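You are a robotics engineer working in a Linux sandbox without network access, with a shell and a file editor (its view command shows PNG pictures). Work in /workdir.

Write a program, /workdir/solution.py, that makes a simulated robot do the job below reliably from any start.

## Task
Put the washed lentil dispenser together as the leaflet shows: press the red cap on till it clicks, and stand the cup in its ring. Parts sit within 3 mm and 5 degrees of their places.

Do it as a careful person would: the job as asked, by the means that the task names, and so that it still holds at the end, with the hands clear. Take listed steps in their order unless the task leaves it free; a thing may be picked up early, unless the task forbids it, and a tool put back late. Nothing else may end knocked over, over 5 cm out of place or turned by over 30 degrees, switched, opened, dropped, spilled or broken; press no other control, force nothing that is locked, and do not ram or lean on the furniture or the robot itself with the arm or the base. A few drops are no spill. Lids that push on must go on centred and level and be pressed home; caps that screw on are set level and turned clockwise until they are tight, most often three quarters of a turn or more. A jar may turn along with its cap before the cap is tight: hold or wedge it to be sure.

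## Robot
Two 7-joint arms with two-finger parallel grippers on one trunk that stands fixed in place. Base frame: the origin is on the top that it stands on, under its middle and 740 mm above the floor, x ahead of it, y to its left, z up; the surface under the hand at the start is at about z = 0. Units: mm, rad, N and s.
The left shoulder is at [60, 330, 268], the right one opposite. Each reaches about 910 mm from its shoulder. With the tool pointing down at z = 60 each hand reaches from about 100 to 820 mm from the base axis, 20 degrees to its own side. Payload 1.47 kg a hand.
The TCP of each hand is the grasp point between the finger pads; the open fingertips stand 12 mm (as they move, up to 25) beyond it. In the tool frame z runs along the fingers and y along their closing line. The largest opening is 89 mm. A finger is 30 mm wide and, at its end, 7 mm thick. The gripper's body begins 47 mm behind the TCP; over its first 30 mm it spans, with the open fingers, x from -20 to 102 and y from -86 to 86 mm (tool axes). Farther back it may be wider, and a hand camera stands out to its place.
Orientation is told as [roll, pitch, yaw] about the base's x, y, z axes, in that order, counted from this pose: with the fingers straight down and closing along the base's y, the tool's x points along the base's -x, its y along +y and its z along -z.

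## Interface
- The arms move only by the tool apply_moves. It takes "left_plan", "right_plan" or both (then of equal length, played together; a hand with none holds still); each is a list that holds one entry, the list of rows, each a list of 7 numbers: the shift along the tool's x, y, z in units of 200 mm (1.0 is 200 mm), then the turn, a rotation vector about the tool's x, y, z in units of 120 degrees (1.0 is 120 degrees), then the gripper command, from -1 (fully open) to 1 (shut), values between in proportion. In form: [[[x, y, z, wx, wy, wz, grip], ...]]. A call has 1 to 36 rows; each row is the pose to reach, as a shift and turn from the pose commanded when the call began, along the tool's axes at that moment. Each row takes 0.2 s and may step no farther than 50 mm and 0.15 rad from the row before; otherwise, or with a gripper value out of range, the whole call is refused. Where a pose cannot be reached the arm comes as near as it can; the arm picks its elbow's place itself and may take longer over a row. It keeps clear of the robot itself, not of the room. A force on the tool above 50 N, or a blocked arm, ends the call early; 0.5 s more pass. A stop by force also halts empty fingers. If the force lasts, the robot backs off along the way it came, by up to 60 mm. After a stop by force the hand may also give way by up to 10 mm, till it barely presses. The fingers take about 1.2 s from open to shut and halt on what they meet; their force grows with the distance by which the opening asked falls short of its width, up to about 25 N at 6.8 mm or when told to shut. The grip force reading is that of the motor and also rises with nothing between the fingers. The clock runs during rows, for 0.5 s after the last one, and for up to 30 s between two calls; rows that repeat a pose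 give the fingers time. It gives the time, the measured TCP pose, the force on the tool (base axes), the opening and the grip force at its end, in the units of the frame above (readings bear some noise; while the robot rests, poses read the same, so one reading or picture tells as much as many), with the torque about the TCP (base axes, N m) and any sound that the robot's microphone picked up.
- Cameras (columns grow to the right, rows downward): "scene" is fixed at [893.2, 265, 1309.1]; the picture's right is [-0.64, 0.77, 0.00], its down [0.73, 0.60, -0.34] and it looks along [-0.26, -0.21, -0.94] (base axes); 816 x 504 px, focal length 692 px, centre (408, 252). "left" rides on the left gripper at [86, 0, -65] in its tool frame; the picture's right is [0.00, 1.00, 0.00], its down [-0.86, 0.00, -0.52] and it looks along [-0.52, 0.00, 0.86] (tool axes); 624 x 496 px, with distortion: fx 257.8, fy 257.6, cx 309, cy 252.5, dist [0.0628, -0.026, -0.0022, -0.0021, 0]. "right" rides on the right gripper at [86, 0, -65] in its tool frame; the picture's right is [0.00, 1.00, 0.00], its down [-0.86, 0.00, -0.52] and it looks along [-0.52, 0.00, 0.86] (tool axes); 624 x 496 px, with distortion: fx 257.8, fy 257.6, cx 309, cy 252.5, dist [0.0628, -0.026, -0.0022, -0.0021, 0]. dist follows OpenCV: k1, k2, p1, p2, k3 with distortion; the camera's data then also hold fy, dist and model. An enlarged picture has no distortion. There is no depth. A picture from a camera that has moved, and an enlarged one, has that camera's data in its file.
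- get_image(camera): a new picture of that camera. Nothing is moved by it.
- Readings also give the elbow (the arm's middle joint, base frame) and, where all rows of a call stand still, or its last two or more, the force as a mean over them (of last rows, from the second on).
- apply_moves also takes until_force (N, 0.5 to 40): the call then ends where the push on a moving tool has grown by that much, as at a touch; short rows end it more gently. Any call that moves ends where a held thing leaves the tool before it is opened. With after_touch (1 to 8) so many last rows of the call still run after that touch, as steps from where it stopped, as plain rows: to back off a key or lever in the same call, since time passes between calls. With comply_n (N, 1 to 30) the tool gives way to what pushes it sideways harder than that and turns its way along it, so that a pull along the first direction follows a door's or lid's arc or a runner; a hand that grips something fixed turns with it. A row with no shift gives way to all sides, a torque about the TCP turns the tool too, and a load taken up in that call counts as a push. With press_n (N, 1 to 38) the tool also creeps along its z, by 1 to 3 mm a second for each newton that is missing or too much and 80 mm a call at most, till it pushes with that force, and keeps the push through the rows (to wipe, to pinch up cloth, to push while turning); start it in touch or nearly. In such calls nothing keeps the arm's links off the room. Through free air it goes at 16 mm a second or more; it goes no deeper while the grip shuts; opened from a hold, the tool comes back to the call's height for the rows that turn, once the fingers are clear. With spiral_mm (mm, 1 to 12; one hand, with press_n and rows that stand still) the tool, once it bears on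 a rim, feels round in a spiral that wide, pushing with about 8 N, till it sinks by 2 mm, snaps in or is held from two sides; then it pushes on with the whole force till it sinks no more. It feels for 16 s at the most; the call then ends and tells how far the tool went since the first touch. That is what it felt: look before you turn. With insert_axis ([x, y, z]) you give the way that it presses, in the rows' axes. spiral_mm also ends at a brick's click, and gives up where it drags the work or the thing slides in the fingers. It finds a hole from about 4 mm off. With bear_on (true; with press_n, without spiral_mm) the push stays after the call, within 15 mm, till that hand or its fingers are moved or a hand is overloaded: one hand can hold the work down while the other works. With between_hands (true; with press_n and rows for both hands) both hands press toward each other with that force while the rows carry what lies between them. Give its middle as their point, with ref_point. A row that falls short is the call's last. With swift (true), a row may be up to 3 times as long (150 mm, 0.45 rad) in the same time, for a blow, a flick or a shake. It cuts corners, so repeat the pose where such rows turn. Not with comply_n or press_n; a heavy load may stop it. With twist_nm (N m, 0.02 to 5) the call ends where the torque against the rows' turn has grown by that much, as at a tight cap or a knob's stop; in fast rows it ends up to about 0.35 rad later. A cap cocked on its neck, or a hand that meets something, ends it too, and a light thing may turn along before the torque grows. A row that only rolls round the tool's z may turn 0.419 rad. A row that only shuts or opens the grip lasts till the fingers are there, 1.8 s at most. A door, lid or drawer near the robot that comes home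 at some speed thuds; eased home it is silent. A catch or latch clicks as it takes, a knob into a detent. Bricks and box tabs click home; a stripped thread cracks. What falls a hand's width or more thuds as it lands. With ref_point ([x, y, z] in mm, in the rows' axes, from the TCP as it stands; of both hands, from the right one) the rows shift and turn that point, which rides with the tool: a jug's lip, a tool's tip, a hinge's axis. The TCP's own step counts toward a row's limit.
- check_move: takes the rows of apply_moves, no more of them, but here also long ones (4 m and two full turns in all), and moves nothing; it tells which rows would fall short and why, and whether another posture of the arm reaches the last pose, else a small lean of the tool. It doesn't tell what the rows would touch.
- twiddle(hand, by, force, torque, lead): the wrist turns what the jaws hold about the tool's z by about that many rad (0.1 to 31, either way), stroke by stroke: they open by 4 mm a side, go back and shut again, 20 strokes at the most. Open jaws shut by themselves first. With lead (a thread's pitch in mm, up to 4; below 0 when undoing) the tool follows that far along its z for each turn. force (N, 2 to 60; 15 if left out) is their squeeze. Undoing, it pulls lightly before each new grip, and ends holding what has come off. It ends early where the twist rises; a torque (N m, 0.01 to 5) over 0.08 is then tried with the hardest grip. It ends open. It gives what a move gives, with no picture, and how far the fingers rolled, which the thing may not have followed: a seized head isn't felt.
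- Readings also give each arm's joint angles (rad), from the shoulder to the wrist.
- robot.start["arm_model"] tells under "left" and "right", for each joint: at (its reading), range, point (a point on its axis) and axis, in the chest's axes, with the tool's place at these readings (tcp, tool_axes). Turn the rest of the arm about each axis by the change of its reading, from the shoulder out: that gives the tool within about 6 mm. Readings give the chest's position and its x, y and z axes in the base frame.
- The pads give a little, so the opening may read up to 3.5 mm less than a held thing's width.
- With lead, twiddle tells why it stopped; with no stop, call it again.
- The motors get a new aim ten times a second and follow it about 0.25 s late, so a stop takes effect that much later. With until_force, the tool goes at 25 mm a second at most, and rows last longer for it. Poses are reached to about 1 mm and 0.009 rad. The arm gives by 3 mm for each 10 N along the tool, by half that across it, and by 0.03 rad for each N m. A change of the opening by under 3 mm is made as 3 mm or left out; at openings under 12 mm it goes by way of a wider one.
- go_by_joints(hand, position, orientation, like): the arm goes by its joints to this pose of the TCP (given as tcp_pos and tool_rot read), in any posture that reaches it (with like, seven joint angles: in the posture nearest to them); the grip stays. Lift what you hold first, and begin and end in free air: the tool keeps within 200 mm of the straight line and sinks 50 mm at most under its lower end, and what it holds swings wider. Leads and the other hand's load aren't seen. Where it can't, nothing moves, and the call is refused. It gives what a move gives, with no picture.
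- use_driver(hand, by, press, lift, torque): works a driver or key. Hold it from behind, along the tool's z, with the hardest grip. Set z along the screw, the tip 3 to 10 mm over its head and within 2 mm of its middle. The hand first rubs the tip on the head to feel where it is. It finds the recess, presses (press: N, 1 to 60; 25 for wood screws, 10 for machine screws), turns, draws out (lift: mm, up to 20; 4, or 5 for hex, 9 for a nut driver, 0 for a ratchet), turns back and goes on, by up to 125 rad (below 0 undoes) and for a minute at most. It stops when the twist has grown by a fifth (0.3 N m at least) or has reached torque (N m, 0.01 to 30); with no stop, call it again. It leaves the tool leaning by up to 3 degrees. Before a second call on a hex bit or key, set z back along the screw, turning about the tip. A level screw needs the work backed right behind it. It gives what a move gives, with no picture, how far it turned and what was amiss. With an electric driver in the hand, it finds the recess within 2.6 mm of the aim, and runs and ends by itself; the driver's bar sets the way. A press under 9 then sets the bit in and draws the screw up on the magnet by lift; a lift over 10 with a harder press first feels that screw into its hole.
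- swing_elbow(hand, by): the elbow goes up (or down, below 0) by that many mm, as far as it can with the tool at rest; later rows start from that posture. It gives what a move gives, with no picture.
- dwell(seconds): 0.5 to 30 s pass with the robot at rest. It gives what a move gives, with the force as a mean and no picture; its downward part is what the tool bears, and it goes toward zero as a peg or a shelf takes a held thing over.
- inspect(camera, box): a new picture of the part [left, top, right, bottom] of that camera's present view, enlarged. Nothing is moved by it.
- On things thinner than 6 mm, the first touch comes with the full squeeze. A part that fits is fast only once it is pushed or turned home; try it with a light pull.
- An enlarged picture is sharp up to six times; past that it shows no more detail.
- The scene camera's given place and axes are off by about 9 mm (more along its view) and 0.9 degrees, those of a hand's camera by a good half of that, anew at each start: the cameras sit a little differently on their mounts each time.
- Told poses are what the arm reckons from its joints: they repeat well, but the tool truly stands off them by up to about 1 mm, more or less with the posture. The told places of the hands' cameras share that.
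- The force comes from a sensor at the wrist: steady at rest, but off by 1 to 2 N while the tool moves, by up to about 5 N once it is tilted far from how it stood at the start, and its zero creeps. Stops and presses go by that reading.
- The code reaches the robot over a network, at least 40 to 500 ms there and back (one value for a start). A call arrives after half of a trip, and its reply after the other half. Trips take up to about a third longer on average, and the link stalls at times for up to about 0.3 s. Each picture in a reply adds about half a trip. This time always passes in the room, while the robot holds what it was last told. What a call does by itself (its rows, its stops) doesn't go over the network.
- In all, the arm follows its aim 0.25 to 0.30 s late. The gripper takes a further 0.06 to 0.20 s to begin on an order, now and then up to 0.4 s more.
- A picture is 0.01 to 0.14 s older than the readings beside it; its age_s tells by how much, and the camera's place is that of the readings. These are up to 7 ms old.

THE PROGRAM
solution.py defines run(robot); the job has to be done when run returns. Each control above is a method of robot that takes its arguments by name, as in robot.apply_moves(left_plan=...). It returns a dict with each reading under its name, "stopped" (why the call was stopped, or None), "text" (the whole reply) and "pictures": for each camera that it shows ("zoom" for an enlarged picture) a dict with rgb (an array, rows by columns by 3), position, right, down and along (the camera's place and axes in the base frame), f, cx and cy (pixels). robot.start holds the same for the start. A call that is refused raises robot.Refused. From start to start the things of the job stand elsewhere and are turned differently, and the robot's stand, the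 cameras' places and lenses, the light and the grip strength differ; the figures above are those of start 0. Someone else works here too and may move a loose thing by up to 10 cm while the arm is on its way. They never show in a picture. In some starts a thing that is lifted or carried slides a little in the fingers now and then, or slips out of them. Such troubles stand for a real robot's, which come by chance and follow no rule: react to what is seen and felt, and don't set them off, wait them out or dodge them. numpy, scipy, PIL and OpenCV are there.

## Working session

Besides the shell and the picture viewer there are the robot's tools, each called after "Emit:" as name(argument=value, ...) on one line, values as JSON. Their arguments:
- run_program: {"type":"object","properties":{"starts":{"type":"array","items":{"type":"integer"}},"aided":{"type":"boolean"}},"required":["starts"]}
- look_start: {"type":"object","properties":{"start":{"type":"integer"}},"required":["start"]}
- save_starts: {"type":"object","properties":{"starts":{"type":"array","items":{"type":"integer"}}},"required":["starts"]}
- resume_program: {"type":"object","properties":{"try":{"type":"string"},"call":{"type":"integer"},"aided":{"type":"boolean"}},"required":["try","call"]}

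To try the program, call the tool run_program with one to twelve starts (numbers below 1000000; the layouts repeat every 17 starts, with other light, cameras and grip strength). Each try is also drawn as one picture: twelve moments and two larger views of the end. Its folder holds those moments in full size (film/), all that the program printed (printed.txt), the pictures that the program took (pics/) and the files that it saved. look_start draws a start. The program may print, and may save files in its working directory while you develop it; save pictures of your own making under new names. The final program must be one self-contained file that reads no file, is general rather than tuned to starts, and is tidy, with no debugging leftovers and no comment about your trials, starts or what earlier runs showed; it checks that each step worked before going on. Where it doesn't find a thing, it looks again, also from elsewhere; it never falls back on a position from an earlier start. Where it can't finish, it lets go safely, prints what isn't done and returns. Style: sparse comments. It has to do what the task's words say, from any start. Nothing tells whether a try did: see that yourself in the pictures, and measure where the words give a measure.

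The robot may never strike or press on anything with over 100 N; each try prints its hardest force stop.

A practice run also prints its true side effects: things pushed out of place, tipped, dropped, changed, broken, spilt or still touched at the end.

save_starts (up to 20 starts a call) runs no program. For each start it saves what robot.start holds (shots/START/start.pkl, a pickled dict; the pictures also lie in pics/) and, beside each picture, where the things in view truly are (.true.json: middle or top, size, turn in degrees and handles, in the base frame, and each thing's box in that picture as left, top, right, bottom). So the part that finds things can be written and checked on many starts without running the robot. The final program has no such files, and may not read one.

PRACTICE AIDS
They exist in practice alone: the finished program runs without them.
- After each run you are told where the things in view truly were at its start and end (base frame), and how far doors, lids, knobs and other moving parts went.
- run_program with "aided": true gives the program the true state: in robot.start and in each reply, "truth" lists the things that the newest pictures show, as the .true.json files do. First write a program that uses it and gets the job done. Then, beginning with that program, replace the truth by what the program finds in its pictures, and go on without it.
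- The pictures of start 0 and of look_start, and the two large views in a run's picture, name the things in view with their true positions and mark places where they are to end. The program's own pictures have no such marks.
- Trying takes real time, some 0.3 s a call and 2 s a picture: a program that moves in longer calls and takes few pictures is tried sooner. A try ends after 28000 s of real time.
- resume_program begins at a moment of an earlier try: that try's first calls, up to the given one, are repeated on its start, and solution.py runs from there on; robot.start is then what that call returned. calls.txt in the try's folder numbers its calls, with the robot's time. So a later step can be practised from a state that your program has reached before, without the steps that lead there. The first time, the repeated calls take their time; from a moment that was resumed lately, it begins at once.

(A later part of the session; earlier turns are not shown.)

```bash
cd /workdir; ls; ls dev; wc -l dev/*.py
```

```text
dev
pics
runs
shots
solution.py
start0
view
a_geom.py
b_models.py
c_view.py
c_vision.py
cal.pkl
d_grips.py
d_kin.py
data.py
e_arm.py
e_arm2.py
f_plan.py
fake.py
mont.py
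t_cal.py
t_cal0.py
t_dims.py
t_find.py
t_fit1.py
t_grip.py
t_hop.py
t_kin.py
t_kin2.py
t_par.py
t_shape.py
x_base.py
x_collect.py
  102 dev/a_geom.py
  331 dev/b_models.py
   46 dev/c_view.py
  224 dev/c_vision.py
   59 dev/d_grips.py
  110 dev/d_kin.py
   22 dev/data.py
  174 dev/e_arm.py
   68 dev/e_arm2.py
  103 dev/f_plan.py
   25 dev/fake.py
   14 dev/mont.py
   20 dev/t_cal.py
   29 dev/t_cal0.py
   19 dev/t_dims.py
   34 dev/t_find.py
   33 dev/t_fit1.py
   12 dev/t_grip.py
   20 dev/t_hop.py
   28 dev/t_kin.py
   12 dev/t_kin2.py
   72 dev/t_par.py
  152 dev/t_shape.py
   37 dev/x_base.py
   32 dev/x_collect.py
 1778 total
```

```bash
cd /workdir/dev; cat a_geom.py b_models.py
```

```text
"""Assembles the lentil dispenser: parts are found by matching edge models to hand-camera pictures."""
from collections import namedtuple
from itertools import product

import cv2
import numpy as np
from scipy.ndimage import median_filter
from scipy.optimize import least_squares
from scipy.sparse.csgraph import dijkstra
from scipy.spatial import ConvexHull
from scipy.spatial.transform import Rotation

# ---------------------------------------------------------------- geometry

X, Y, Z = np.eye(3)
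DOWN = np.diag([-1.0, 1.0, -1.0, 1.0])
RNG = np.random.default_rng(1)


class Setback(Exception):
    """A step did not go as planned."""


def norm(v):
    return np.linalg.norm(v, axis=-1)


def unit(v):
    v = np.asarray(v, float)
    return v / (norm(v)[..., None] + 1e-12)


def pose(p=(0, 0, 0), R=np.eye(3)):
    T = np.eye(4)
    T[:3, 3], T[:3, :3] = p, R
    return T


def at(x=0.0, y=0.0, z=0.0):
    return pose((x, y, z))


def rot(w):
    return cv2.Rodrigues(np.asarray(w, float))[0]


def turn(axis, degrees):
    return pose(R=rot(unit(axis) * np.radians(degrees)))


def rotvec(R):
    return Rotation.from_matrix(R).as_rotvec()


def inv(T):
    return np.linalg.inv(T)


def apply(T, points):
    points = np.asarray(points, float)
    if points.ndim == 1:
        return T[..., :3, :3] @ points + T[..., :3, 3]
    return points @ np.swapaxes(T[..., :3, :3], -1, -2) + T[..., None, :3, 3]


def nudged(T, step):
    """T after a shift and a turn about its own origin, both along the outer axes."""
    return pose(T[:3, 3] + step[:3], rot(step[3:]) @ T[:3, :3])


def difference(A, B):
    return np.r_[B[:3, 3] - A[:3, 3], rotvec(B[:3, :3] @ A[:3, :3].T)]


def apart(A, B):
    """Distance in mm and angle in degrees between two poses."""
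    step = difference(A, B)
    return norm(step[:3]), np.degrees(norm(step[3:]))


def near(A, B, mm, degrees):
    distance, angle = apart(A, B)
    return distance <= mm and angle <= degrees


def between(A, B, mm, radians=0.1):
    """Poses from A (left out) to B in steps no larger than the given ones."""
    step = difference(A, B)
    count = int(max(1, np.ceil(norm(step[:3]) / mm - 1e-6), np.ceil(norm(step[3:]) / radians)))
    return [nudged(A, step * k / count) for k in range(1, count + 1)]


def heading(v):
    return np.degrees(np.arctan2(v[1], v[0]))


def angle(a, b):
    return np.degrees(np.arccos(np.clip(unit(a) @ unit(b), -1, 1)))


def spins(axis, count):
    return [turn(axis, 360 * k / count) for k in range(count)]


# ---------------------------------------------------------------- shapes

def rect(x0, x1, y0, y1, z):
    return np.array([(x0, y0, z), (x1, y0, z), (x1, y1, z), (x0, y1, z)], float)


def square(a, b, z):
    return rect(-a, a, -b, b, z)


def circle(centre, axis, radius, count):
    u = unit(np.cross(axis, (0.3, 0.5, 0.8)))
    turns = np.arange(count)[:, None] * 2 * np.pi / count
    return np.asarray(centre) + radius * (u * np.cos(turns) + np.cross(axis, u) * np.sin(turns))


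class Shape:
    """Edge samples to match in pictures, and convex solids that hide them and can be hit."""

    def __init__(self, pitch=3.0, clear=False):
        self.pitch, self.clear = pitch, clear
        self.samples = np.zeros((0, 7))
        self.corners = np.zeros((0, 3))
        self.fill = np.zeros((0, 3))
        self.solids, self.bounds = [], []

    def line(self, a, b, radius=0.0):
        a, b = np.asarray(a, float), np.asarray(b, float)
        count = max(2, round(norm(b - a) / self.pitch))
        points = np.linspace(a, b, count + 2)[1:-1]
        self.samples = np.r_[self.samples, np.c_[points, [[*unit(b - a), radius]] * count]]

    def loop(self, *outlines):
        for corners in outlines:
            for k in range(len(corners)):
                self.line(corners[k - 1], corners[k])

    def rounded(self, corners, radius):
        for k, side in product(range(len(corners)), (-1, 1)):
            self.line(corners[k - 1], corners[k], side * radius)

    def join(self, A, B):
        for a, b in zip(A, B):
            self.line(a, b)

    def ring(self, centre, axis, radius):
        points = circle(centre, axis, radius, max(10, round(6.3 * radius / self.pitch)))
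        along = unit(np.cross(axis, points - centre))
        self.samples = np.r_[self.samples, np.c_[points, along, np.zeros(len(points))]]

    def solid(self, *outlines, painted=True):
        points = np.concatenate(outlines)
        hull = ConvexHull(points)
        self.solids.append(np.unique(hull.equations.round(4), axis=0))
        self.bounds.append((points.min(0), points.max(0)))
        self.corners = np.r_[self.corners, points]
        if painted:
            shares = RNG.dirichlet(np.full(len(points), 3 / len(points)), 2 + int(hull.area / 100))
            self.fill = np.r_[self.fill, shares @ points]

    def block(self, x0, x1, y0, y1, z0, z1, painted=True):
        self.solid(rect(x0, x1, y0, y1, z0), rect(x0, x1, y0, y1, z1), painted=painted)

    def box(self, x0, x1, y0, y1, z0, z1, painted=True):
        low, high = rect(x0, x1, y0, y1, z0), rect(x0, x1, y0, y1, z1)
        self.loop(low, high)
        self.join(low, high)
        self.solid(low, high, painted=painted)

    def walls(self, *outlines, painted=True):
        for k in range(len(outlines[0])):
            self.solid(*[corners[[k - 1, k]] for corners in outlines], painted=painted)

    def rod(self, a, b, radius, ends=(0, 0), painted=True):
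        """A cylinder from a to b with chamfered ends."""
        axis = unit(np.subtract(b, a))
        start, stop = a + axis * ends[0], b - axis * ends[1]
        self.line(start, stop, radius)
        self.line(start, stop, -radius)
        rims = {(*start, radius), (*stop, radius), (*a, radius - ends[0]), (*b, radius - ends[1])}
        for rim in sorted(rims):
            self.ring(rim[:3], axis, rim[3])
        self.solid(*[circle(rim[:3], axis, rim[3], 14) for rim in rims], painted=painted)

    @property
    def centre(self):
        return (self.corners.min(0) + self.corners.max(0)) / 2

    @property
    def radius(self):
        return norm(self.corners - self.centre).max()

    def outline(self, eye, every=1):
        """Edge points, their directions and their visibility, as seen from one or many eyes."""
        points, along, r = np.split(self.samples[::every], [3, 6], axis=1)
        out = eye[..., None, :] - points
        out = out - along * (out * along).sum(-1, keepdims=True)
        share = np.minimum(np.abs(r) / norm(out)[..., None], 0.99)
        points = points + r * np.cross(along, unit(out)) * np.sqrt(1 - share ** 2) + np.abs(r) * share * unit(out)
        return points, along, ~self.hides(points, eye)

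    def hides(self, points, eye, grown=-0.3):
        hidden = np.zeros(points.shape[:-1], bool)
        for planes in [] if self.clear else self.solids:
            height = points @ planes[:, :3].T + planes[:, 3] - grown
            slope = (eye[..., None, :] - points) @ planes[:, :3].T + 1e-9
            crossing = -height / slope
            hidden |= np.where(slope < 0, crossing, 0).max(-1).clip(0) < np.where(slope > 0, crossing, 1).min(-1)
        return hidden

    def distance(self, points):
        least = np.inf
        for planes, (low, high) in zip(self.solids, self.bounds):
            height = (points @ planes[:, :3].T + planes[:, 3]).max(-1)
            outside = norm(points - points.clip(low, high))
            least = np.minimum(least, np.where(outside > 0, np.maximum(outside, height), height))
        return least


def stand_shape():
    s = Shape(4)
    s.rounded(square(66.5, 89, 3.5), 3.5)
    s.rounded(square(66.5, 89, 9.5), 3.5)
    s.solid(square(68, 90.5, 0), square(70, 92.5, 3.5), square(70, 92.5, 9.5), square(68, 90.5, 13))
    shelf = [rect(-36, 36, -37.4, 80.7, z) for z in (97.4, 102.6)]
    hole = [rect(-23.7, 23.7, -22, 27.4, z) for z in (97.4, 102.6)]
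    s.loop(*shelf, *hole)
    s.walls(*shelf, *hole, painted=False)
    s.box(-19.5, 19.5, 62, 80.3, 13, 97.4, painted=False)
    for k in (-1, 1):
        rail = [np.array([(47 * k, -66, z), (47 * k, 46.8, z), (41.8 * k, 46.8, z), (41.8 * k, -50, z)])
                for z in (13, 20.5)]
        s.loop(rail[1])
        s.solid(*rail)
    s.box(-41.8, 41.8, 43.5, 46.8, 13, 20.5)
    return s


def tray_shape():
    s = Shape()
    s.rounded(rect(-39.5, 39.5, -46.6, 50.5, 9.7), 0.9)
    s.rounded(rect(-39.7, 39.7, -46.7, 50.7, 1), 0.9)
    s.walls(*[rect(-39.5 - e, 39.5 + e, -46.6 - e, 50.5 + e, z) for e in (-1, 1) for z in (0, 10)])
    s.block(-40.5, 40.5, -47.5, 51.5, 0, 2)
    s.ring((0, 11.5, 7), Z, 30.7)
    s.ring((0, 11.5, 7), Z, 28.3)
    s.box(-15.7, 15.7, -51.7, -48.8, 9, 21.3)
    return s


def housing_shape():
    s = Shape()
    low, high, inner = square(27, 35, 14), square(27, 35, 80), square(23.6, 31.6, 80)
    s.loop(low, high, inner)
    s.join(low, high)
    s.walls(low, high, inner, square(23.7, 31.7, 14))
    spigot = [square(16.6, 16.6, 0), square(23.3, 23.3, 9), square(23.3, 23.3, 14)]
    s.loop(*spigot[:2])
    s.solid(*spigot, painted=False)
    for k in (-1, 1):
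        s.ring((27 * k, 0, 48.2), X, 5.3)
    return s


def wheel_shape():
    s = Shape(2)
    s.rod(-23 * X, 23 * X, 6.9)
    for k in (-1, 1):
        s.loop(square(3.9, 3.9, 23 * k)[:, ::-1])
        s.box(-18.5, 18.5, -1.3, 1.3, 7 * k, 28 * k)
        s.box(-18.5, 18.5, 7 * k, 28 * k, -1.3, 1.3)
    return s


def axle_shape():
    s = Shape(2)
    s.rod(0 * X, 22 * X, 19, (2, 2))
    s.rod(-3 * X, 0 * X, 5, painted=False)
    shaft = [square(a, a, x)[:, ::-1] for a, x in ((3.6, -3), (3.6, -50.5), (2.4, -55.4))]
    s.join(*shaft[:2])
    s.join(*shaft[1:])
    s.solid(*shaft, painted=False)
    s.rod(-66.4 * X, -55.4 * X, 2.8, (1, 0), painted=False)
    return s


def cap_shape():
    s = Shape(1.2)
    s.rod(-18 * X, 0 * X, 11, (2, 0))
    s.ring(0 * X, X, 3)
    return s


def hopper_shape():
    s = Shape(clear=True)
    levels = [square(30.2, 38.5, 0), square(30.2, 38.5, 10.5), square(41.9, 41.9, 37), square(41.9, 41.9, 92)]
    inner = square(39.3, 39.3, 92)
    s.loop(levels[0], levels[3], inner, square(23.5, 31.6, 10.5))
    s.join(*levels[2:])
    s.join(*levels[1:3])
    s.walls(*levels[2:], inner, square(39.3, 39.3, 37))
    s.solid(*levels[:3])
    return s


def sieve_shape():
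    s = Shape()
    flange, inner = [square(44, 44, z) for z in (18, 21)], square(35.2, 35.2, 21)
    s.loop(*flange, inner, square(37.5, 37.5, 0))
    s.walls(*flange, inner, square(35.2, 35.2, 18))
    s.walls(*[square(a, a, z) for a in (35.2, 37.5) for z in (0, 18)], painted=False)
    for x in np.linspace(-26.4, 26.4, 7):
        for k in (-1, 1):
            s.line((x + 2 * k, -35, 3), (x + 2 * k, 35, 3))
    s.block(-35, 35, -35, 35, 0, 3, painted=False)
    return s


def lid_shape():
    s = Shape()
    s.rounded(square(43.6, 43.6, 7.4), 1.4)
    s.rounded(square(43.6, 43.6, 8.6), 1.4)
    s.solid(square(44.3, 44.3, 6), square(45, 45, 8), square(44.3, 44.3, 10))
    s.block(-34, 34, -34, 34, 0, 6, painted=False)
    s.pitch = 1.5
    s.rod(10 * Z, 30 * Z, 12, (0, 2), painted=False)
    return s


def cup_shape():
    s = Shape(2.5)
    s.rod(0 * Z, 50 * Z, 25)
    s.ring(50 * Z, Z, 21.9)
    s.box(-2.2, 2.2, -75, -25, 28, 49)
    return s


def board_shape():
    s = Shape(8)
    s.loop(square(135, 140, 8.7))
    s.block(-135, 135, -140, 140, 0, 9)
    return s


def leaflet_shape():
    s = Shape(10)
    face = np.array([(-210, -96, 2), (210, -96, 2), (210, 46, 264), (-210, 46, 264)])
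    s.loop(face)
    s.solid(face, face + 4 * Y)
    s.solid(face, square(210, 97, 0), painted=False)
    return s


def basket_shape():
    s = Shape(8)
    for (a, b), k in product(((110, 145), (104, 139)), (-1, 1)):
        s.line((k * a, -115, 89), (k * a, 115, 89))
        s.line((-80, k * b, 89), (80, k * b, 89))
    s.walls(*[square(a, b, z) for a, b in ((110, 145), (104, 139)) for z in (0, 90)])
    s.block(-104, 104, -139, 139, 0, 85, painted=False)
    return s


def blocks_shape(*blocks):
    s = Shape()
    for block in blocks:
        s.block(*block)
    return s


SHAPES = {
    "stand": stand_shape(), "tray": tray_shape(), "housing": housing_shape(), "wheel": wheel_shape(),
    "axle": axle_shape(), "cap": cap_shape(), "hopper": hopper_shape(), "sieve": sieve_shape(),
    "lid": lid_shape(), "cup": cup_shape(), "leaflet": leaflet_shape(), "basket": basket_shape(),
    "left board": board_shape(), "right board": board_shape(),
    "wheel rest": blocks_shape((19, 24, -13, 13, -31, 0), (-24, -19, -13, 13, -31, 0)),
    "axle rest": blocks_shape((2, 20, -22, 22, -19, -11), (-45, -35, -9, 9, -19, 2)),
    "cap rest": blocks_shape((-17, -1, -16.5, 16.5, -11, -3.3)),
    "room": blocks_shape((-400, 450, 640, 900, 0, 600), (-200, 40, -70, 70, 0, 900)),
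    "unseen": blocks_shape((100, 800, -800, 640, 0, 135), (70, 220, -260, 260, 0, 270)),
}

# How a thing is searched for: its colour, the width and height of that patch, how far the patch may lie from its
# middle, its usual and its upset attitudes, the yaws that look different, and its tilt on a board's edge.
Kind = namedtuple("Kind", "colour patch height span usual upset yaws tip")
LEVEL, OVER = np.eye(4), turn(X, 180)
KINDS = {
    "stand": Kind("green", 170, 13, 70, [LEVEL], [], 360, 0),
    "leaflet": Kind("white", 300, 130, 110, [turn(Z, 50)], [], 80, 0),
    "basket": Kind("green", 130, 60, 110, [LEVEL], [], 180, 0),
    "sieve": Kind("orange", 85, 22, 24, [LEVEL], [OVER], 180, 8),
    "wheel": Kind("orange", 45, 38, 15, [turn(X, a) for a in range(-30, 60, 15)], [turn(Y, 90)], 180, 0),
    "cup": Kind("blue", 55, 35, 42, [LEVEL], [turn(Y, 90), turn(Y, -90), turn(X, -90), turn(X, 40), OVER], 360, 15),
    "cap": Kind("red", 20, 18, 10, [LEVEL], [turn(Y, 90), turn(Y, -90)], 360, 0),
    "tray": Kind("black", 90, 14, 26, [LEVEL], [turn(X, 186)], 360, 6),
    "lid": Kind("white", 90, 15, 30, [LEVEL], [turn(X, 155), turn(X + Y, 160)], 90, 8),
    "housing": Kind("white", 75, 70, 42, [LEVEL], [turn(X, 90), turn(Y, 90), OVER], 180, 8),
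    "axle": Kind("black", 30, 30, 44, [LEVEL, turn(Y, -14)], [turn(Y, 90)], 360, 0),
    "hopper": Kind("clear", 85, 55, 40, [LEVEL], [turn(X, 90), turn(Y, 90), OVER], 180, 11),
    "left board": Kind("grey", 270, 9, 70, [LEVEL], [], 180, 0),
    "right board": Kind("grey", 270, 9, 70, [LEVEL], [], 180, 0),
}

# Each part, in the leaflet's order: what it sits on, where, and the turns that leave it the same.
Seat = namedtuple("Seat", "mate T turns")
SEATS = {
    "tray": Seat("stand", at(0, -8.5, 13), [LEVEL]),
    "housing": Seat("stand", at(0, 2.7, 89), spins(Z, 2)),
    "wheel": Seat("housing", at(z=48), [a @ b for a, b in product(spins(X, 4), spins(Z, 2))]),
    "axle": Seat("housing", at(27.3, 0, 48), spins(X, 4)),
    "cap": Seat("housing", at(-28, 0, 48), spins(X, 24)),
    "hopper": Seat("housing", at(z=70), spins(Z, 2)),
    "sieve": Seat("hopper", at(z=74), spins(Z, 2)),
    "lid": Seat("sieve", at(z=15), spins(Z, 4)),
    "cup": Seat("tray", at(0, 11.5, 2), [LEVEL]),
}

# Ways in: the part's offsets from its seat, ending where it is lined up and about to enter.
WAYS_IN = {
    "tray": [[(0, -run, 55), (0, -run, 12)] for run in (110, 70, 35)],
    "housing": [[(0, 0, 65), (0, 0, 20)]],
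    "wheel": [[(0, 0, 95), (0, 0, 63)]],
    "axle": [[(76, 0, 60), (76, 0, 0)]],
    "cap": [[(-22, 0, 60), (-22, 0, 0)]],
    "hopper": [[(0, 0, 55), (0, 0, 16)]],
    "sieve": [[(0, 0, 65), (0, 0, 25)]],
    "lid": [[(0, 0, 60), (0, 0, 14)]],
    "cup": [[(x, y, 70), (x, y, 15), (0, 0, 15)] for x, y in ((90, 0), (-90, 0), (75, -35), (-75, -35))],
}
```

```bash
cd /workdir/dev; cat c_view.py c_vision.py d_kin.py d_grips.py
```

```text
# ---------------------------------------------------------------- pictures

def camera_pose(picture):
    axes = np.array([picture["right"], picture["down"], picture["along"]], float).T
    return pose(picture["position"], rot(rotvec(axes)))


class View:
    """A pinhole picture and the place of its camera."""

    def __init__(self, picture, correction, hand=None):
        self.told = camera_pose(picture)
        self.T = self.told @ correction
        self.f, self.middle = picture["f"], np.array([picture["cx"], picture["cy"]])
        self.rgb = np.asarray(picture["rgb"], np.float32)[..., :3] / 255
        self.smooth = cv2.GaussianBlur(np.sqrt(self.rgb), (0, 0), 0.8)
        self.size = np.array(self.rgb.shape[1::-1])
        self.hand = hand

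    @property
    def eye(self):
        return self.T[:3, 3]

    def project(self, points):
        local = (points - self.eye) @ self.T[:3, :3]
        return self.f * local[..., :2] / np.maximum(local[..., 2:], 1) + self.middle

    def scale(self, points):
        """Pixels per mm."""
        return self.f / np.maximum((points - self.eye) @ self.T[:3, 2], 1)

    def on_level(self, pixels, z):
        rays = np.insert((pixels - self.middle) / self.f, 2, 1, axis=-1) @ self.T[:3, :3].T
        return self.eye + rays * (z - self.eye[2]) / np.minimum(rays[..., 2:], -1e-3)

    def shows(self, points):
        pixels = self.project(points)
        inside = ((pixels > 2) & (pixels < self.size - 3)).all(-1)
        if self.hand is None:
            return inside
        to_balls = self.hand[:, :3] - self.eye
        edge = np.sqrt(np.maximum(norm(to_balls) ** 2 - (self.hand[:, 3] + 1.2) ** 2, 0))
        behind = (unit(points - self.eye) @ to_balls.T > edge) & (norm(points - self.eye)[..., None] > edge)
        return inside & ~behind.any(-1)

    def edges(self, points, along, reach):
        """The three clearest edges across each point: offsets in mm, weights, and the way an offset is measured."""
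        pixels, scale = self.project(points), self.scale(points)
        tangent = self.project(points + 0.1 * along) - pixels
        usable = norm(tangent) > 0.02 * scale
        tangent = unit(tangent)
        normal = tangent[:, ::-1] * (1, -1)
        stride = max(0.6, np.median(scale) * reach / 40)
        count = int(reach * np.median(scale) / stride) + 3
        steps = stride * np.arange(-count, count + 1)
        profile = 0
        for slide in np.linspace(-1, 1, 5) * np.clip(np.median(scale), 1.5, 5):
            spots = np.float32(pixels[:, None] + normal[:, None] * steps[:, None] + tangent[:, None] * slide)
            profile = profile + cv2.remap(self.smooth, spots, None, cv2.INTER_LINEAR, borderMode=cv2.BORDER_REPLICATE)
        slope = norm(profile[:, 2:] - profile[:, :-2]) / 10
        before, here, after = slope[:, :-2], slope[:, 1:-1], slope[:, 2:]
        peaks = np.where((here > before) & (here >= after), here, 0)
        offsets = steps[2:-2] + 0.5 * stride * (before - after) / np.minimum(before - 2 * here + after, -1e-9)
        peaks = np.clip(peaks - 1.5 * np.percentile(slope, 30, axis=1, keepdims=True) - 0.001, 0, None)
        weights = peaks / (peaks + 0.006) * usable[:, None]
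        best = np.argsort(-weights / (1 + (steps[2:-2] / steps[-1]) ** 2), axis=1)[:, :3]
        lean = (normal * (pixels - self.middle)).sum(1) / self.f
        return (np.take_along_axis(offsets, best, 1) / scale[:, None], np.take_along_axis(weights, best, 1),
                np.c_[normal, -lean] @ self.T[:3, :3].T)

    def edge_maps(self, point, radius, step):
        """Edge strength round a point for each of eight directions, spread by the search step."""
        scale = self.scale(point)
        shrink = min(1.0, 3 / (step * scale))
        middle, half = self.project(point), 1.2 * radius * scale
        low = np.clip(middle - half, 0, self.size - 12).astype(int)
        high = np.clip(middle + half, low + 12, self.size).astype(int)
        crop = self.smooth[low[1]:high[1], low[0]:high[0]]
        crop = cv2.resize(crop, None, fx=shrink, fy=shrink, interpolation=cv2.INTER_AREA)
        gx, gy = (cv2.Sobel(crop, -1, k, 1 - k) / 8 for k in (1, 0))
        xx, yy, xy = (cv2.blur((a * b).sum(-1), (3, 3)) for a, b in ((gx, gx), (gy, gy), (gx, gy)))
        strength, direction = np.sqrt(np.hypot(xx - yy, 2 * xy)), np.arctan2(2 * xy, xx - yy) / 2
        strength = strength / (strength + 0.012)
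        maps = []
        for k in range(8):
            fitting = np.float32(strength * np.cos(direction - k * np.pi / 8) ** 16)
            fitting = np.clip(fitting - 0.7 * cv2.GaussianBlur(fitting, (0, 0), 5), 0, None)
            maps.append(cv2.GaussianBlur(cv2.dilate(fitting, np.ones((3, 3))), (0, 0), 0.4 * step * scale * shrink))
        return np.array(maps), low, shrink

    def paint(self, colour):
        """How much each pixel looks like the colour; the table's wood sets the shade and the colour cast."""
        logs = np.log(cv2.GaussianBlur(self.rgb, (0, 0), 1.2) + 0.02)
        tones = np.stack([logs[..., 0] - logs[..., 1], logs[..., 2] - logs[..., 1], logs[..., 1]])
        wood = (np.abs(tones[0] - tones[1] - 0.65) < 0.3) & (tones[2] > np.median(tones[2]) - 0.3)
        cast = np.median(tones[:, wood if wood.mean() > 0.05 else ~wood], axis=1) - (0.22, -0.44, 0)
        red, blue, light = tones - np.clip(cast, (-0.08, -0.08, -3), 0.08)[:, None, None]
        plain = ramp(np.abs(red), 0.3, 0.2) * ramp(np.abs(blue + 0.08), 0.27, 0.17)
        if colour == "clear":
            teal = np.float32(-0.85 * red - 0.52 * blue - 0.04)
            ground = np.where((light > -0.8) & (np.abs(teal) < 0.12), teal, 0)
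            coarse = cv2.resize(ground, None, fx=0.125, fy=0.125, interpolation=cv2.INTER_AREA)
            teal = teal - cv2.resize(median_filter(coarse, 21), tuple(self.size))
            return ramp(teal, 0.015, 0.05) * ramp(teal, 0.22, 0.15) * ramp(light, -0.8, -0.5)
        if colour == "white":
            ground = cv2.morphologyEx(np.float32(light), cv2.MORPH_OPEN, np.ones((15, 15)))
            return plain * np.maximum(ramp(light, 0.05, 0.3), ramp(light - ground, 0.15, 0.4) * ramp(light, -0.4, -0.1))
        return {
            "green": ramp(red, -0.12, -0.25) * ramp(blue, 0.15, 0.05),
            "blue": ramp(blue, 0.1, 0.25) * ramp(red, 0, -0.1),
            "orange": ramp(red, 0.35, 0.48) * ramp(blue + 0.5 * red, -0.05, -0.2),
            "red": ramp(red, 0.45, 0.65) * ramp(blue + 0.5 * red, -0.05, 0.1),
            "black": plain * ramp(light, -0.6, -0.95),
            "grey": ramp(red - blue, 0.25, 0.15) * ramp(red, -0.25, -0.15) * ramp(light, -0.8, -0.5),
        }[colour]


def ramp(value, low, high):
    return np.clip((value - low) / (high - low), 0, 1)


def lookup(image, pixels):
    columns, rows = np.moveaxis(np.clip(pixels + 0.5, 0, np.array(image.shape[::-1]) - 1).astype(int), -1, 0)
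    return image[rows, columns]


# ---------------------------------------------------------------- finding things

Match = namedtuple("Match", "T quality seen information")


def edge_rows(name, T, views, covers, reach):
    """Edges near the model's visible ones, and how a small move of the model shifts it across them."""
    rows, shape = [], SHAPES[name]
    for view in views:
        points, along, visible = shape.outline(apply(inv(T), view.eye))
        points, along = apply(T, points), along @ T[:3, :3].T
        visible &= view.shows(points)
        for other, place in covers.items():
            if other != name:
                visible &= ~SHAPES[other].hides(apply(inv(place), points), apply(inv(place), view.eye), 0.3)
        if visible.sum() > 5:
            points = points[visible]
            offsets, weights, across = view.edges(points, along[visible], reach)
            rows.append((offsets, weights, np.c_[across, np.cross(points - T[:3, 3], across)], 1 / view.scale(points)))
    return [np.concatenate(column) for column in zip(*rows)]


def fit(name, guess, views, covers, mm=3.0, degrees=4.0, axes=np.eye(3)):
    """The pose near the guess at which the model's edges lie best on those in the views."""
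    spread = np.r_[np.ones(3) * mm, np.radians(np.ones(3) * degrees)]
    frame = np.kron(np.eye(2), axes)
    prior = frame @ np.diag(spread ** -2) @ frame.T
    wide = np.clip(1.5 * spread[:3].max() + spread[3:].max() * SHAPES[name].radius, 2.5, 25)
    T = guess
    for reach, starts in ((wide, 30), (max(2.5, wide / 3), 12), (2.0, 1)):
        rows = edge_rows(name, T, views, covers, reach)
        if not rows:
            return Match(guess, 0.0, 0, prior)
        offsets, weights, J, pixel = rows
        home, trust = difference(T, guess), np.minimum(1, 0.5 / pixel)
        steps = (RNG.normal(size=(starts, 6)) * spread * 0.7 * reach / wide) @ frame.T
        steps[0] = 0
        for width in np.geomspace(reach / 4, max(0.3, reach / 12), 8):
            misses = offsets - (steps @ J.T)[..., None]
            likely = weights * np.exp(-0.5 * (misses / np.maximum(width, 0.7 * pixel)[:, None]) ** 2)
            shares = likely / (likely.sum(-1, keepdims=True) + 0.15) * weights * trust[:, None]
            information = (J.T * shares.sum(-1)[:, None]) @ J
            pull = (shares * misses).sum(-1) @ J + (home - steps) @ prior
            steps = steps + np.linalg.solve(information + prior, pull[..., None])[..., 0]
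        support = likely.max(-1) @ trust
        best = np.argmax(0.3 * support - 0.5 * (((steps - home) @ prior) * (steps - home)).sum(1))
        T = nudged(T, steps[best])
    return Match(T, support[best] / trust.sum(), len(J) / len(SHAPES[name].samples), information[best])


def sweep(name, poses, spot, span, views, count=5):
    """The best few of these poses, each tried at all places round the spot."""
    shape = SHAPES[name]
    step = np.clip(shape.radius / 20, 1.2, 7)
    grid = np.arange(-span, span + step / 2, step)
    shifts = np.array([(x, y, 0) for x, y in product(grid, grid) if np.hypot(x, y) <= span])
    poses = at(*spot[:2]) @ poses
    middle = apply(poses, shape.centre).mean(0)
    scores = np.zeros((len(poses), len(shifts)), np.float32)
    for view in views:
        maps, corner, shrink = view.edge_maps(middle, shape.radius + span, step)
        points, along, visible = shape.outline(apply(inv(poses), view.eye), len(shape.samples) // 130 + 1)
        points, along = apply(poses, points), along @ np.swapaxes(poses[:, :3, :3], 1, 2)
        pixels = view.project(points)
        tangent = view.project(points + 0.1 * along) - pixels
        bins = np.round(np.arctan2(tangent[..., 0], -tangent[..., 1]) * 8 / np.pi).astype(int) % 8
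        moves = np.round((view.project(middle + shifts) - view.project(middle)) * shrink).astype(int)
        rim = np.abs(moves).max() + 1
        maps = np.pad(maps, ((0, 0), (2 * rim, 2 * rim), (2 * rim, 2 * rim)))
        _, height, width = maps.shape
        cells = np.clip((pixels - corner + 0.5) * shrink + 2 * rim, rim, (width - rim, height - rim)).astype(int)
        index = (bins * height + cells[..., 1]) * width + cells[..., 0]
        for k in range(len(poses)):
            scores[k] += maps.ravel()[index[k, visible[k], None] + moves @ (1, width)].mean(0)
    found = []
    for k in np.argsort(-scores.max(1))[:60]:
        T = pose(shifts[scores[k].argmax()]) @ poses[k]
        if len(found) < count and not any(near(T, other, 3 * step, 14) for other in found):
            found.append(T)
    return found


def resting_poses(name, upset=False):
    """Poses round the origin in which the thing can lie, level or tipped on a board's edge."""
    shape, kind = SHAPES[name], KINDS[name]
    attitudes = kind.upset if upset else kind.usual
    yaw_step = np.clip(350 / shape.radius, 2, 12)
    poses = []
    for attitude in attitudes:
        yaws = np.arange(0, 360 if upset else kind.yaws, yaw_step)
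        for tip in [np.eye(4)] + [turn(rot(Z * k * np.pi / 2) @ X, kind.tip) for k in range(4 if kind.tip else 0)]:
            T = tip @ attitude @ pose(-shape.centre)
            T = at(z=5 * (name in SEATS) - apply(T, shape.corners)[:, 2].min()) @ T
            poses += [turn(Z, yaw) @ T for yaw in yaws]
    return np.array(poses)


def colour_spots(name, views, places, count=5):
    """Free places on the table where the wide views show a patch of the thing's colour and size."""
    shape, kind = SHAPES[name], KINDS[name]
    spots = np.stack(np.meshgrid(np.arange(60, 780, 4.0), np.arange(-760, 700, 4.0), [kind.height]), -1)[:, :, 0]
    total, seen = np.zeros((2, *spots.shape[:2]), np.float32)
    others = {other: place for other, place in places.items() if other in KINDS and other != name
              and "board" not in other and "board" not in name}
    for view in views:
        shown = view.shows(spots)
        for other, place in others.items():
            outline = cv2.convexHull(np.int32(view.project(apply(place, SHAPES[other].corners)).clip(-5000, 5000)))
            shown &= lookup(cv2.fillConvexPoly(np.zeros(view.size[::-1]), outline, 1), view.project(spots)) == 0
        total += lookup(view.paint(kind.colour), view.project(spots)) * shown
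        seen += shown
    patch = total / np.maximum(seen, 1)
    size = kind.patch / 8
    patch = cv2.GaussianBlur(patch, (0, 0), 0.6 * size) - 0.9 * cv2.GaussianBlur(patch, (0, 0), 1.6 * size)
    found = []
    while len(found) < count and patch.max() > 0.02:
        found.append(spots.reshape(-1, 3)[patch.argmax()])
        patch[norm(spots - found[-1]) < 0.8 * kind.patch + 15] = 0
    return found


def best_match(name, spot, span, views, covers, upset=False):
    """The best pose of the thing round the spot, whichever way it is turned."""
    loose = name in SEATS
    slack = (max(4, SHAPES[name].radius / 15), 6) if loose else ((8, 8, 3), (0.3, 0.3, 2))
    found = sweep(name, resting_poses(name, upset), spot, span, views)
    return max((fit(name, T, views, covers, *slack) for T in found), key=lambda match: match.quality)


def mount_correction(views, matches):
    """The camera's offset from its told place, such that all views put the thing in the same place."""
    posture_noise = np.diag([0.1] * 3 + [2e-6] * 3)
    roots = [np.linalg.cholesky(inv(inv(m.information + 1e-3 * np.eye(6)) + posture_noise)).T for m in matches]
    seen = [inv(view.T) @ match.T for view, match in zip(views, matches)]

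    def misses(x):
        correction, T = nudged(LEVEL, x[:6]), nudged(matches[0].T, x[6:])
        rows = [root @ difference(view.told @ correction @ S, T) for view, S, root in zip(views, seen, roots)]
        return np.concatenate(rows + [x[:6] / (4, 4, 8, 0.01, 0.01, 0.01)])

    x = least_squares(misses, np.zeros(12), x_scale=[1, 1, 1, 0.003, 0.003, 0.003] * 2).x
    return nudged(LEVEL, x[:6]), nudged(matches[0].T, x[6:])


# ---------------------------------------------------------------- kinematics and free space

OPEN = 88.8


def fingertip(gap):
    """How far the fingertips stand beyond the TCP."""
    return np.sqrt(55 ** 2 - (gap / 2 - 8.9) ** 2) - 30


def hand_balls(gap):
    """The hand as balls (x, y, z, radius) in the tool frame."""
    tip, half = fingertip(gap), gap / 2
    side = [(x, half + 3.5, tip - back, 3.5) for x in np.linspace(-11.5, 11.5, 5) for back in (3.5, 10.5)]
    side += [(x, half + 6.5, tip - back, 6.5) for x in (-8.5, 0, 8.5) for back in (21, 32)]
    side += [(0, half + 15, tip - 46, 16), (0, half + 25, tip - 63, 19), (0, 33, -69, 24), (0, 26, -97, 33),
             (0, 17, -128, 41), (0, 42, -162, 24)]
    middle = [(0, 0, -69, 24), (0, 0, -162, 45), (-40, 0, -102, 29), (86, 0, -65, 27), (62, 0, -103, 22),
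              (0, 0, -205, 50), (0, 0, -255, 52)]
    return np.array(side + [(x, -y, z, r) for x, y, z, r in side] + middle, float)


def load_balls(name, T):
    samples = SHAPES[name].samples
    samples = samples[samples[:, 6] == 0]
    points = np.r_[samples[::len(samples) // 40, :3], SHAPES[name].corners[::len(SHAPES[name].corners) // 20 + 1]]
    return carried(T, np.c_[points, np.zeros(len(points))])


def carried(T, balls):
    points = apply(T, balls[..., :3])
    return np.concatenate([points, np.broadcast_to(balls[..., 3:], points.shape[:-1] + (1,))], axis=-1)


def ball_room(A, b):
    """Least distance between each set of balls in A and the balls b."""
    squares = (A[..., :3] ** 2).sum(-1)[..., None] + (b[:, :3] ** 2).sum(-1) - 2 * A[..., :3] @ b[:, :3].T
    return (np.sqrt(np.abs(squares)) - A[..., 3:] - b[:, 3]).min((-1, -2))


class Chain:
    """An arm's kinematics, for many postures at a time."""

    def __init__(self, model, chest):
        self.zero = np.array(model["at"], float)
        self.low, self.high = np.array(model["range"], float).T
        self.points = apply(chest, model["point"])
        self.axes = unit(model["axis"]) @ chest[:3, :3].T
        self.tool = chest @ pose(model["tcp"], rot(rotvec(np.array(model["tool_axes"]).T)))
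        self.twists = np.zeros((7, 4, 4))
        self.twists[:, :3, :3] = np.cross(np.eye(3), self.axes[:, None])
        self.twists[:, :3, 3] = np.cross(self.points, self.axes)
        self.shoulder = self.points[1]

    def forward(self, q):
        """The tool's pose, and each joint's point and axis."""
        T, points, axes = np.eye(4), [], []
        for k, K in enumerate(self.twists):
            d = (q[..., k] - self.zero[k])[..., None, None]
            T = T @ (np.eye(4) + np.sin(d) * K + (1 - np.cos(d)) * (K @ K))
            points.append(apply(T, self.points[k]))
            axes.append(T[..., :3, :3] @ self.axes[k])
        return T @ self.tool, np.stack(points, -2), np.stack(axes, -2)

    def follow(self, q, goal, rounds=2, damping=1.0):
        """Postures that reach the goals with the least joint motion, and what is left of the way."""
        for k in range(rounds + 1):
            T, points, axes = self.forward(q)
            R = goal[..., :3, :3] @ np.swapaxes(T[..., :3, :3], -1, -2)
            left = np.concatenate([goal[..., :3, 3] - T[..., :3, 3],
                                   200 * rotvec(R.reshape(-1, 3, 3)).reshape(R.shape[:-1])], -1)
            if k == rounds:
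                return q, norm(left)
            J = np.concatenate([np.cross(axes, T[..., None, :3, 3] - points), 200 * axes], -1)
            step = (J @ np.linalg.solve(np.swapaxes(J, -1, -2) @ J + damping * np.eye(6), left[..., None]))[..., 0]
            q = q + step / np.maximum(1, 2 * np.abs(step).max(-1, keepdims=True))

    def postures(self, goals, swivels=(0, -0.5, 0.5, -1.1, 1.1)):
        """For each goal, one posture for each way of holding the elbow."""
        way = goals[:, :3, 3] - 200 * goals[:, :3, 2] - self.shoulder
        up = np.sign(self.axes[0, 2])
        q = np.zeros((len(goals), len(swivels), 7)) + (0, 0.3, 0, 1.6, 0, 1.2, 0)
        q[..., 0] = up * np.arctan2(way[:, 1], way[:, 0])[:, None] - 0.7 * np.array(swivels)
        q[..., 2] = swivels
        R = np.swapaxes(self.forward(q)[0][..., :3, :3], -1, -2) @ goals[:, None, :3, :3]
        roll = np.arctan2(R[..., 1, 0] - R[..., 0, 1], R[..., 0, 0] + R[..., 1, 1])
        q[..., 6] = roll * np.sign(self.axes[6] @ self.tool[:3, 2])
        q = self.follow(q, goals[:, None], 10, 200.0)[0]
        return (q + np.pi) % (2 * np.pi) - np.pi

    def margin(self, q):
        return np.minimum(q - self.low, self.high - q).min(-1)

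    def link_balls(self, q):
        _, p, a = self.forward(q)
        shoulder, top, elbow, wrist = (p[..., k, :] for k in (1, 2, 3, 5))
        forearm = a[..., 4, :] * np.sign(((wrist - elbow) * a[..., 4, :]).sum(-1, keepdims=True))
        points = [shoulder + (top - shoulder) * share for share in (0.5, 0.8)] + [elbow]
        points += [wrist - forearm * back for back in (280, 210, 140, 70, 0)]
        radii = np.broadcast_to([[70], [70], [85], [65], [58], [58], [64], [74]], q.shape[:-1] + (8, 1))
        return np.concatenate([np.stack(points, -2), radii], -1)

    def strain(self, q):
        """A cost for postures near joint limits, stretched out or with the elbow far to a side."""
        margin = self.margin(q)
        cost = 2 * np.clip(0.5 - margin, 0, None) + 2 * np.clip(0.9 - q[..., 3], 0, None)
        cost += np.clip(0.4 - np.abs(q[..., 5]), 0, None) + 0.2 * np.abs(q[..., 2])
        return np.where(margin > 0.12, cost, np.inf)


# ---------------------------------------------------------------- grips

Grip = namedtuple("Grip", "T width opening cost")
BACK_OFF = at(z=-85)


def pinches(name, centre, closing, approach, width, reaches, leans, slides=(0,), play=18, cost=0.0):
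    """Grips round one closing line: the deepest one for each lean and slide that clears the part itself."""
    found, opening = [], min(width + play, OPEN)
    balls = np.concatenate([hand_balls(width + 3)] + [hand_balls(opening) - (0, 0, back, 0) for back in (0, 12, 30)])
    for lean, slide, flip in product(leans, slides, (1, -1)):
        z = rot(closing * np.radians(lean)) @ approach
        x = np.cross(closing, z)
        for k, reach in enumerate(reaches):
            T = pose(centre + x * slide + z * (reach - fingertip(width)), np.array([flip * x, flip * closing, z]).T)
            if (SHAPES[name].distance(apply(T, balls[:, :3])) > balls[:, 3] + 0.8).all():
                found.append(Grip(T, width, opening, cost + 0.25 * k + abs(lean) / 60 + abs(slide) / 40))
                break
    return found


def all_grips():
    def across(axis, degrees):
        return rot(axis * np.radians(degrees))

    leans, all_round = range(-30, 31, 10), range(-180, 180, 22)
    grips = {
        "tray": pinches("tray", (0, -50.2, 16), X, -Z, 31.5, (4.5, 2), (-10, 0, 10, 20, 30), (-7, 0)),
        "housing": pinches("housing", (0, 0, 68), X, -Z, 54, (12,), leans)
        + pinches("housing", (0, 0, 68), Y, -Z, 70, (12,), leans, cost=0.3),
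        "wheel": pinches("wheel", (0, 0, 21), Y, -Z, 2.6, (9, 6), (0, -8, 8), play=14)
        + pinches("wheel", (0, 0, 19), Y, -Z, 2.6, (6, 3), (-90, -65, -45, 45, 65, 90), play=14, cost=1)
        + pinches("wheel", (0, 0, 0), X, -Z, 46, (7,), (0, 22, 45, 68), cost=2),
        "axle": [],
        "cap": pinches("cap", (-9, 0, 0), Y, -Z, 22, (2.3,), (0,), (7.5,), play=14, cost=0.6)
        + pinches("cap", (-10, 0, 0), Y, -Z, 22, (7,), (0, -10, -20), (7, 9), play=14)
        + pinches("cap", (-9, 0, 0), Y, -Z, 22, (5,), all_round, play=14, cost=2)
        + pinches("cap", (-9, 0, 0), X, -Z, 18, (6,), (0,), play=14, cost=0.5),
        "hopper": pinches("hopper", (40.6, 0, 80), X, -Z, 2.7, (12, 8), range(-60, 61, 15))
        + pinches("hopper", (0, 40.6, 80), Y, -Z, 2.7, (12, 8), range(-60, 61, 15)),
        "sieve": pinches("sieve", (39.6, 0, 16), X, -Z, 8.8, (6, 3), leans, play=14)
        + pinches("sieve", (0, 39.6, 16), Y, -Z, 8.8, (6, 3), leans, play=14),
        "lid": [],
        "cup": pinches("cup", (0, -60, 39), X, -Z, 4.5, (9,), range(-30, 76, 15)),
    }
    for closing, width in ((X, 54), (Y, 70)):
        grips["housing"] += pinches("housing", (0, 0, 47), closing, -Z, width, (8, 0, -8), all_round, cost=1.5)
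    for roll in range(-30, 46, 15):
        R = across(X, roll)
        grips["axle"] += pinches("axle", (11, 0, 0), R @ Y, -R @ Z, 38, (8, 5), (0,), (-6,), cost=abs(roll) / 60)
        grips["axle"] += pinches("axle", (11, 0, 0), R @ Y, -R @ Z, 38, (5,), (-10, 10, 20, 30), (-7, -10), cost=0.3)
        grips["axle"] += pinches("axle", (11, 0, 0), R @ Y, -R @ Z, 38, (6,), (60, 90, -45), cost=1.5)
        grips["lid"] += pinches("lid", (0, 0, 21), across(Z, roll) @ X, -Z, 24, (8, 5, 2), leans)
    for yaw in range(0, 180, 30):
        for height in (34, 14):
            grips["cup"] += pinches("cup", (0, 0, height), across(Z, yaw) @ X, -Z, 50, (8,), all_round, cost=0.8)
    return grips
```

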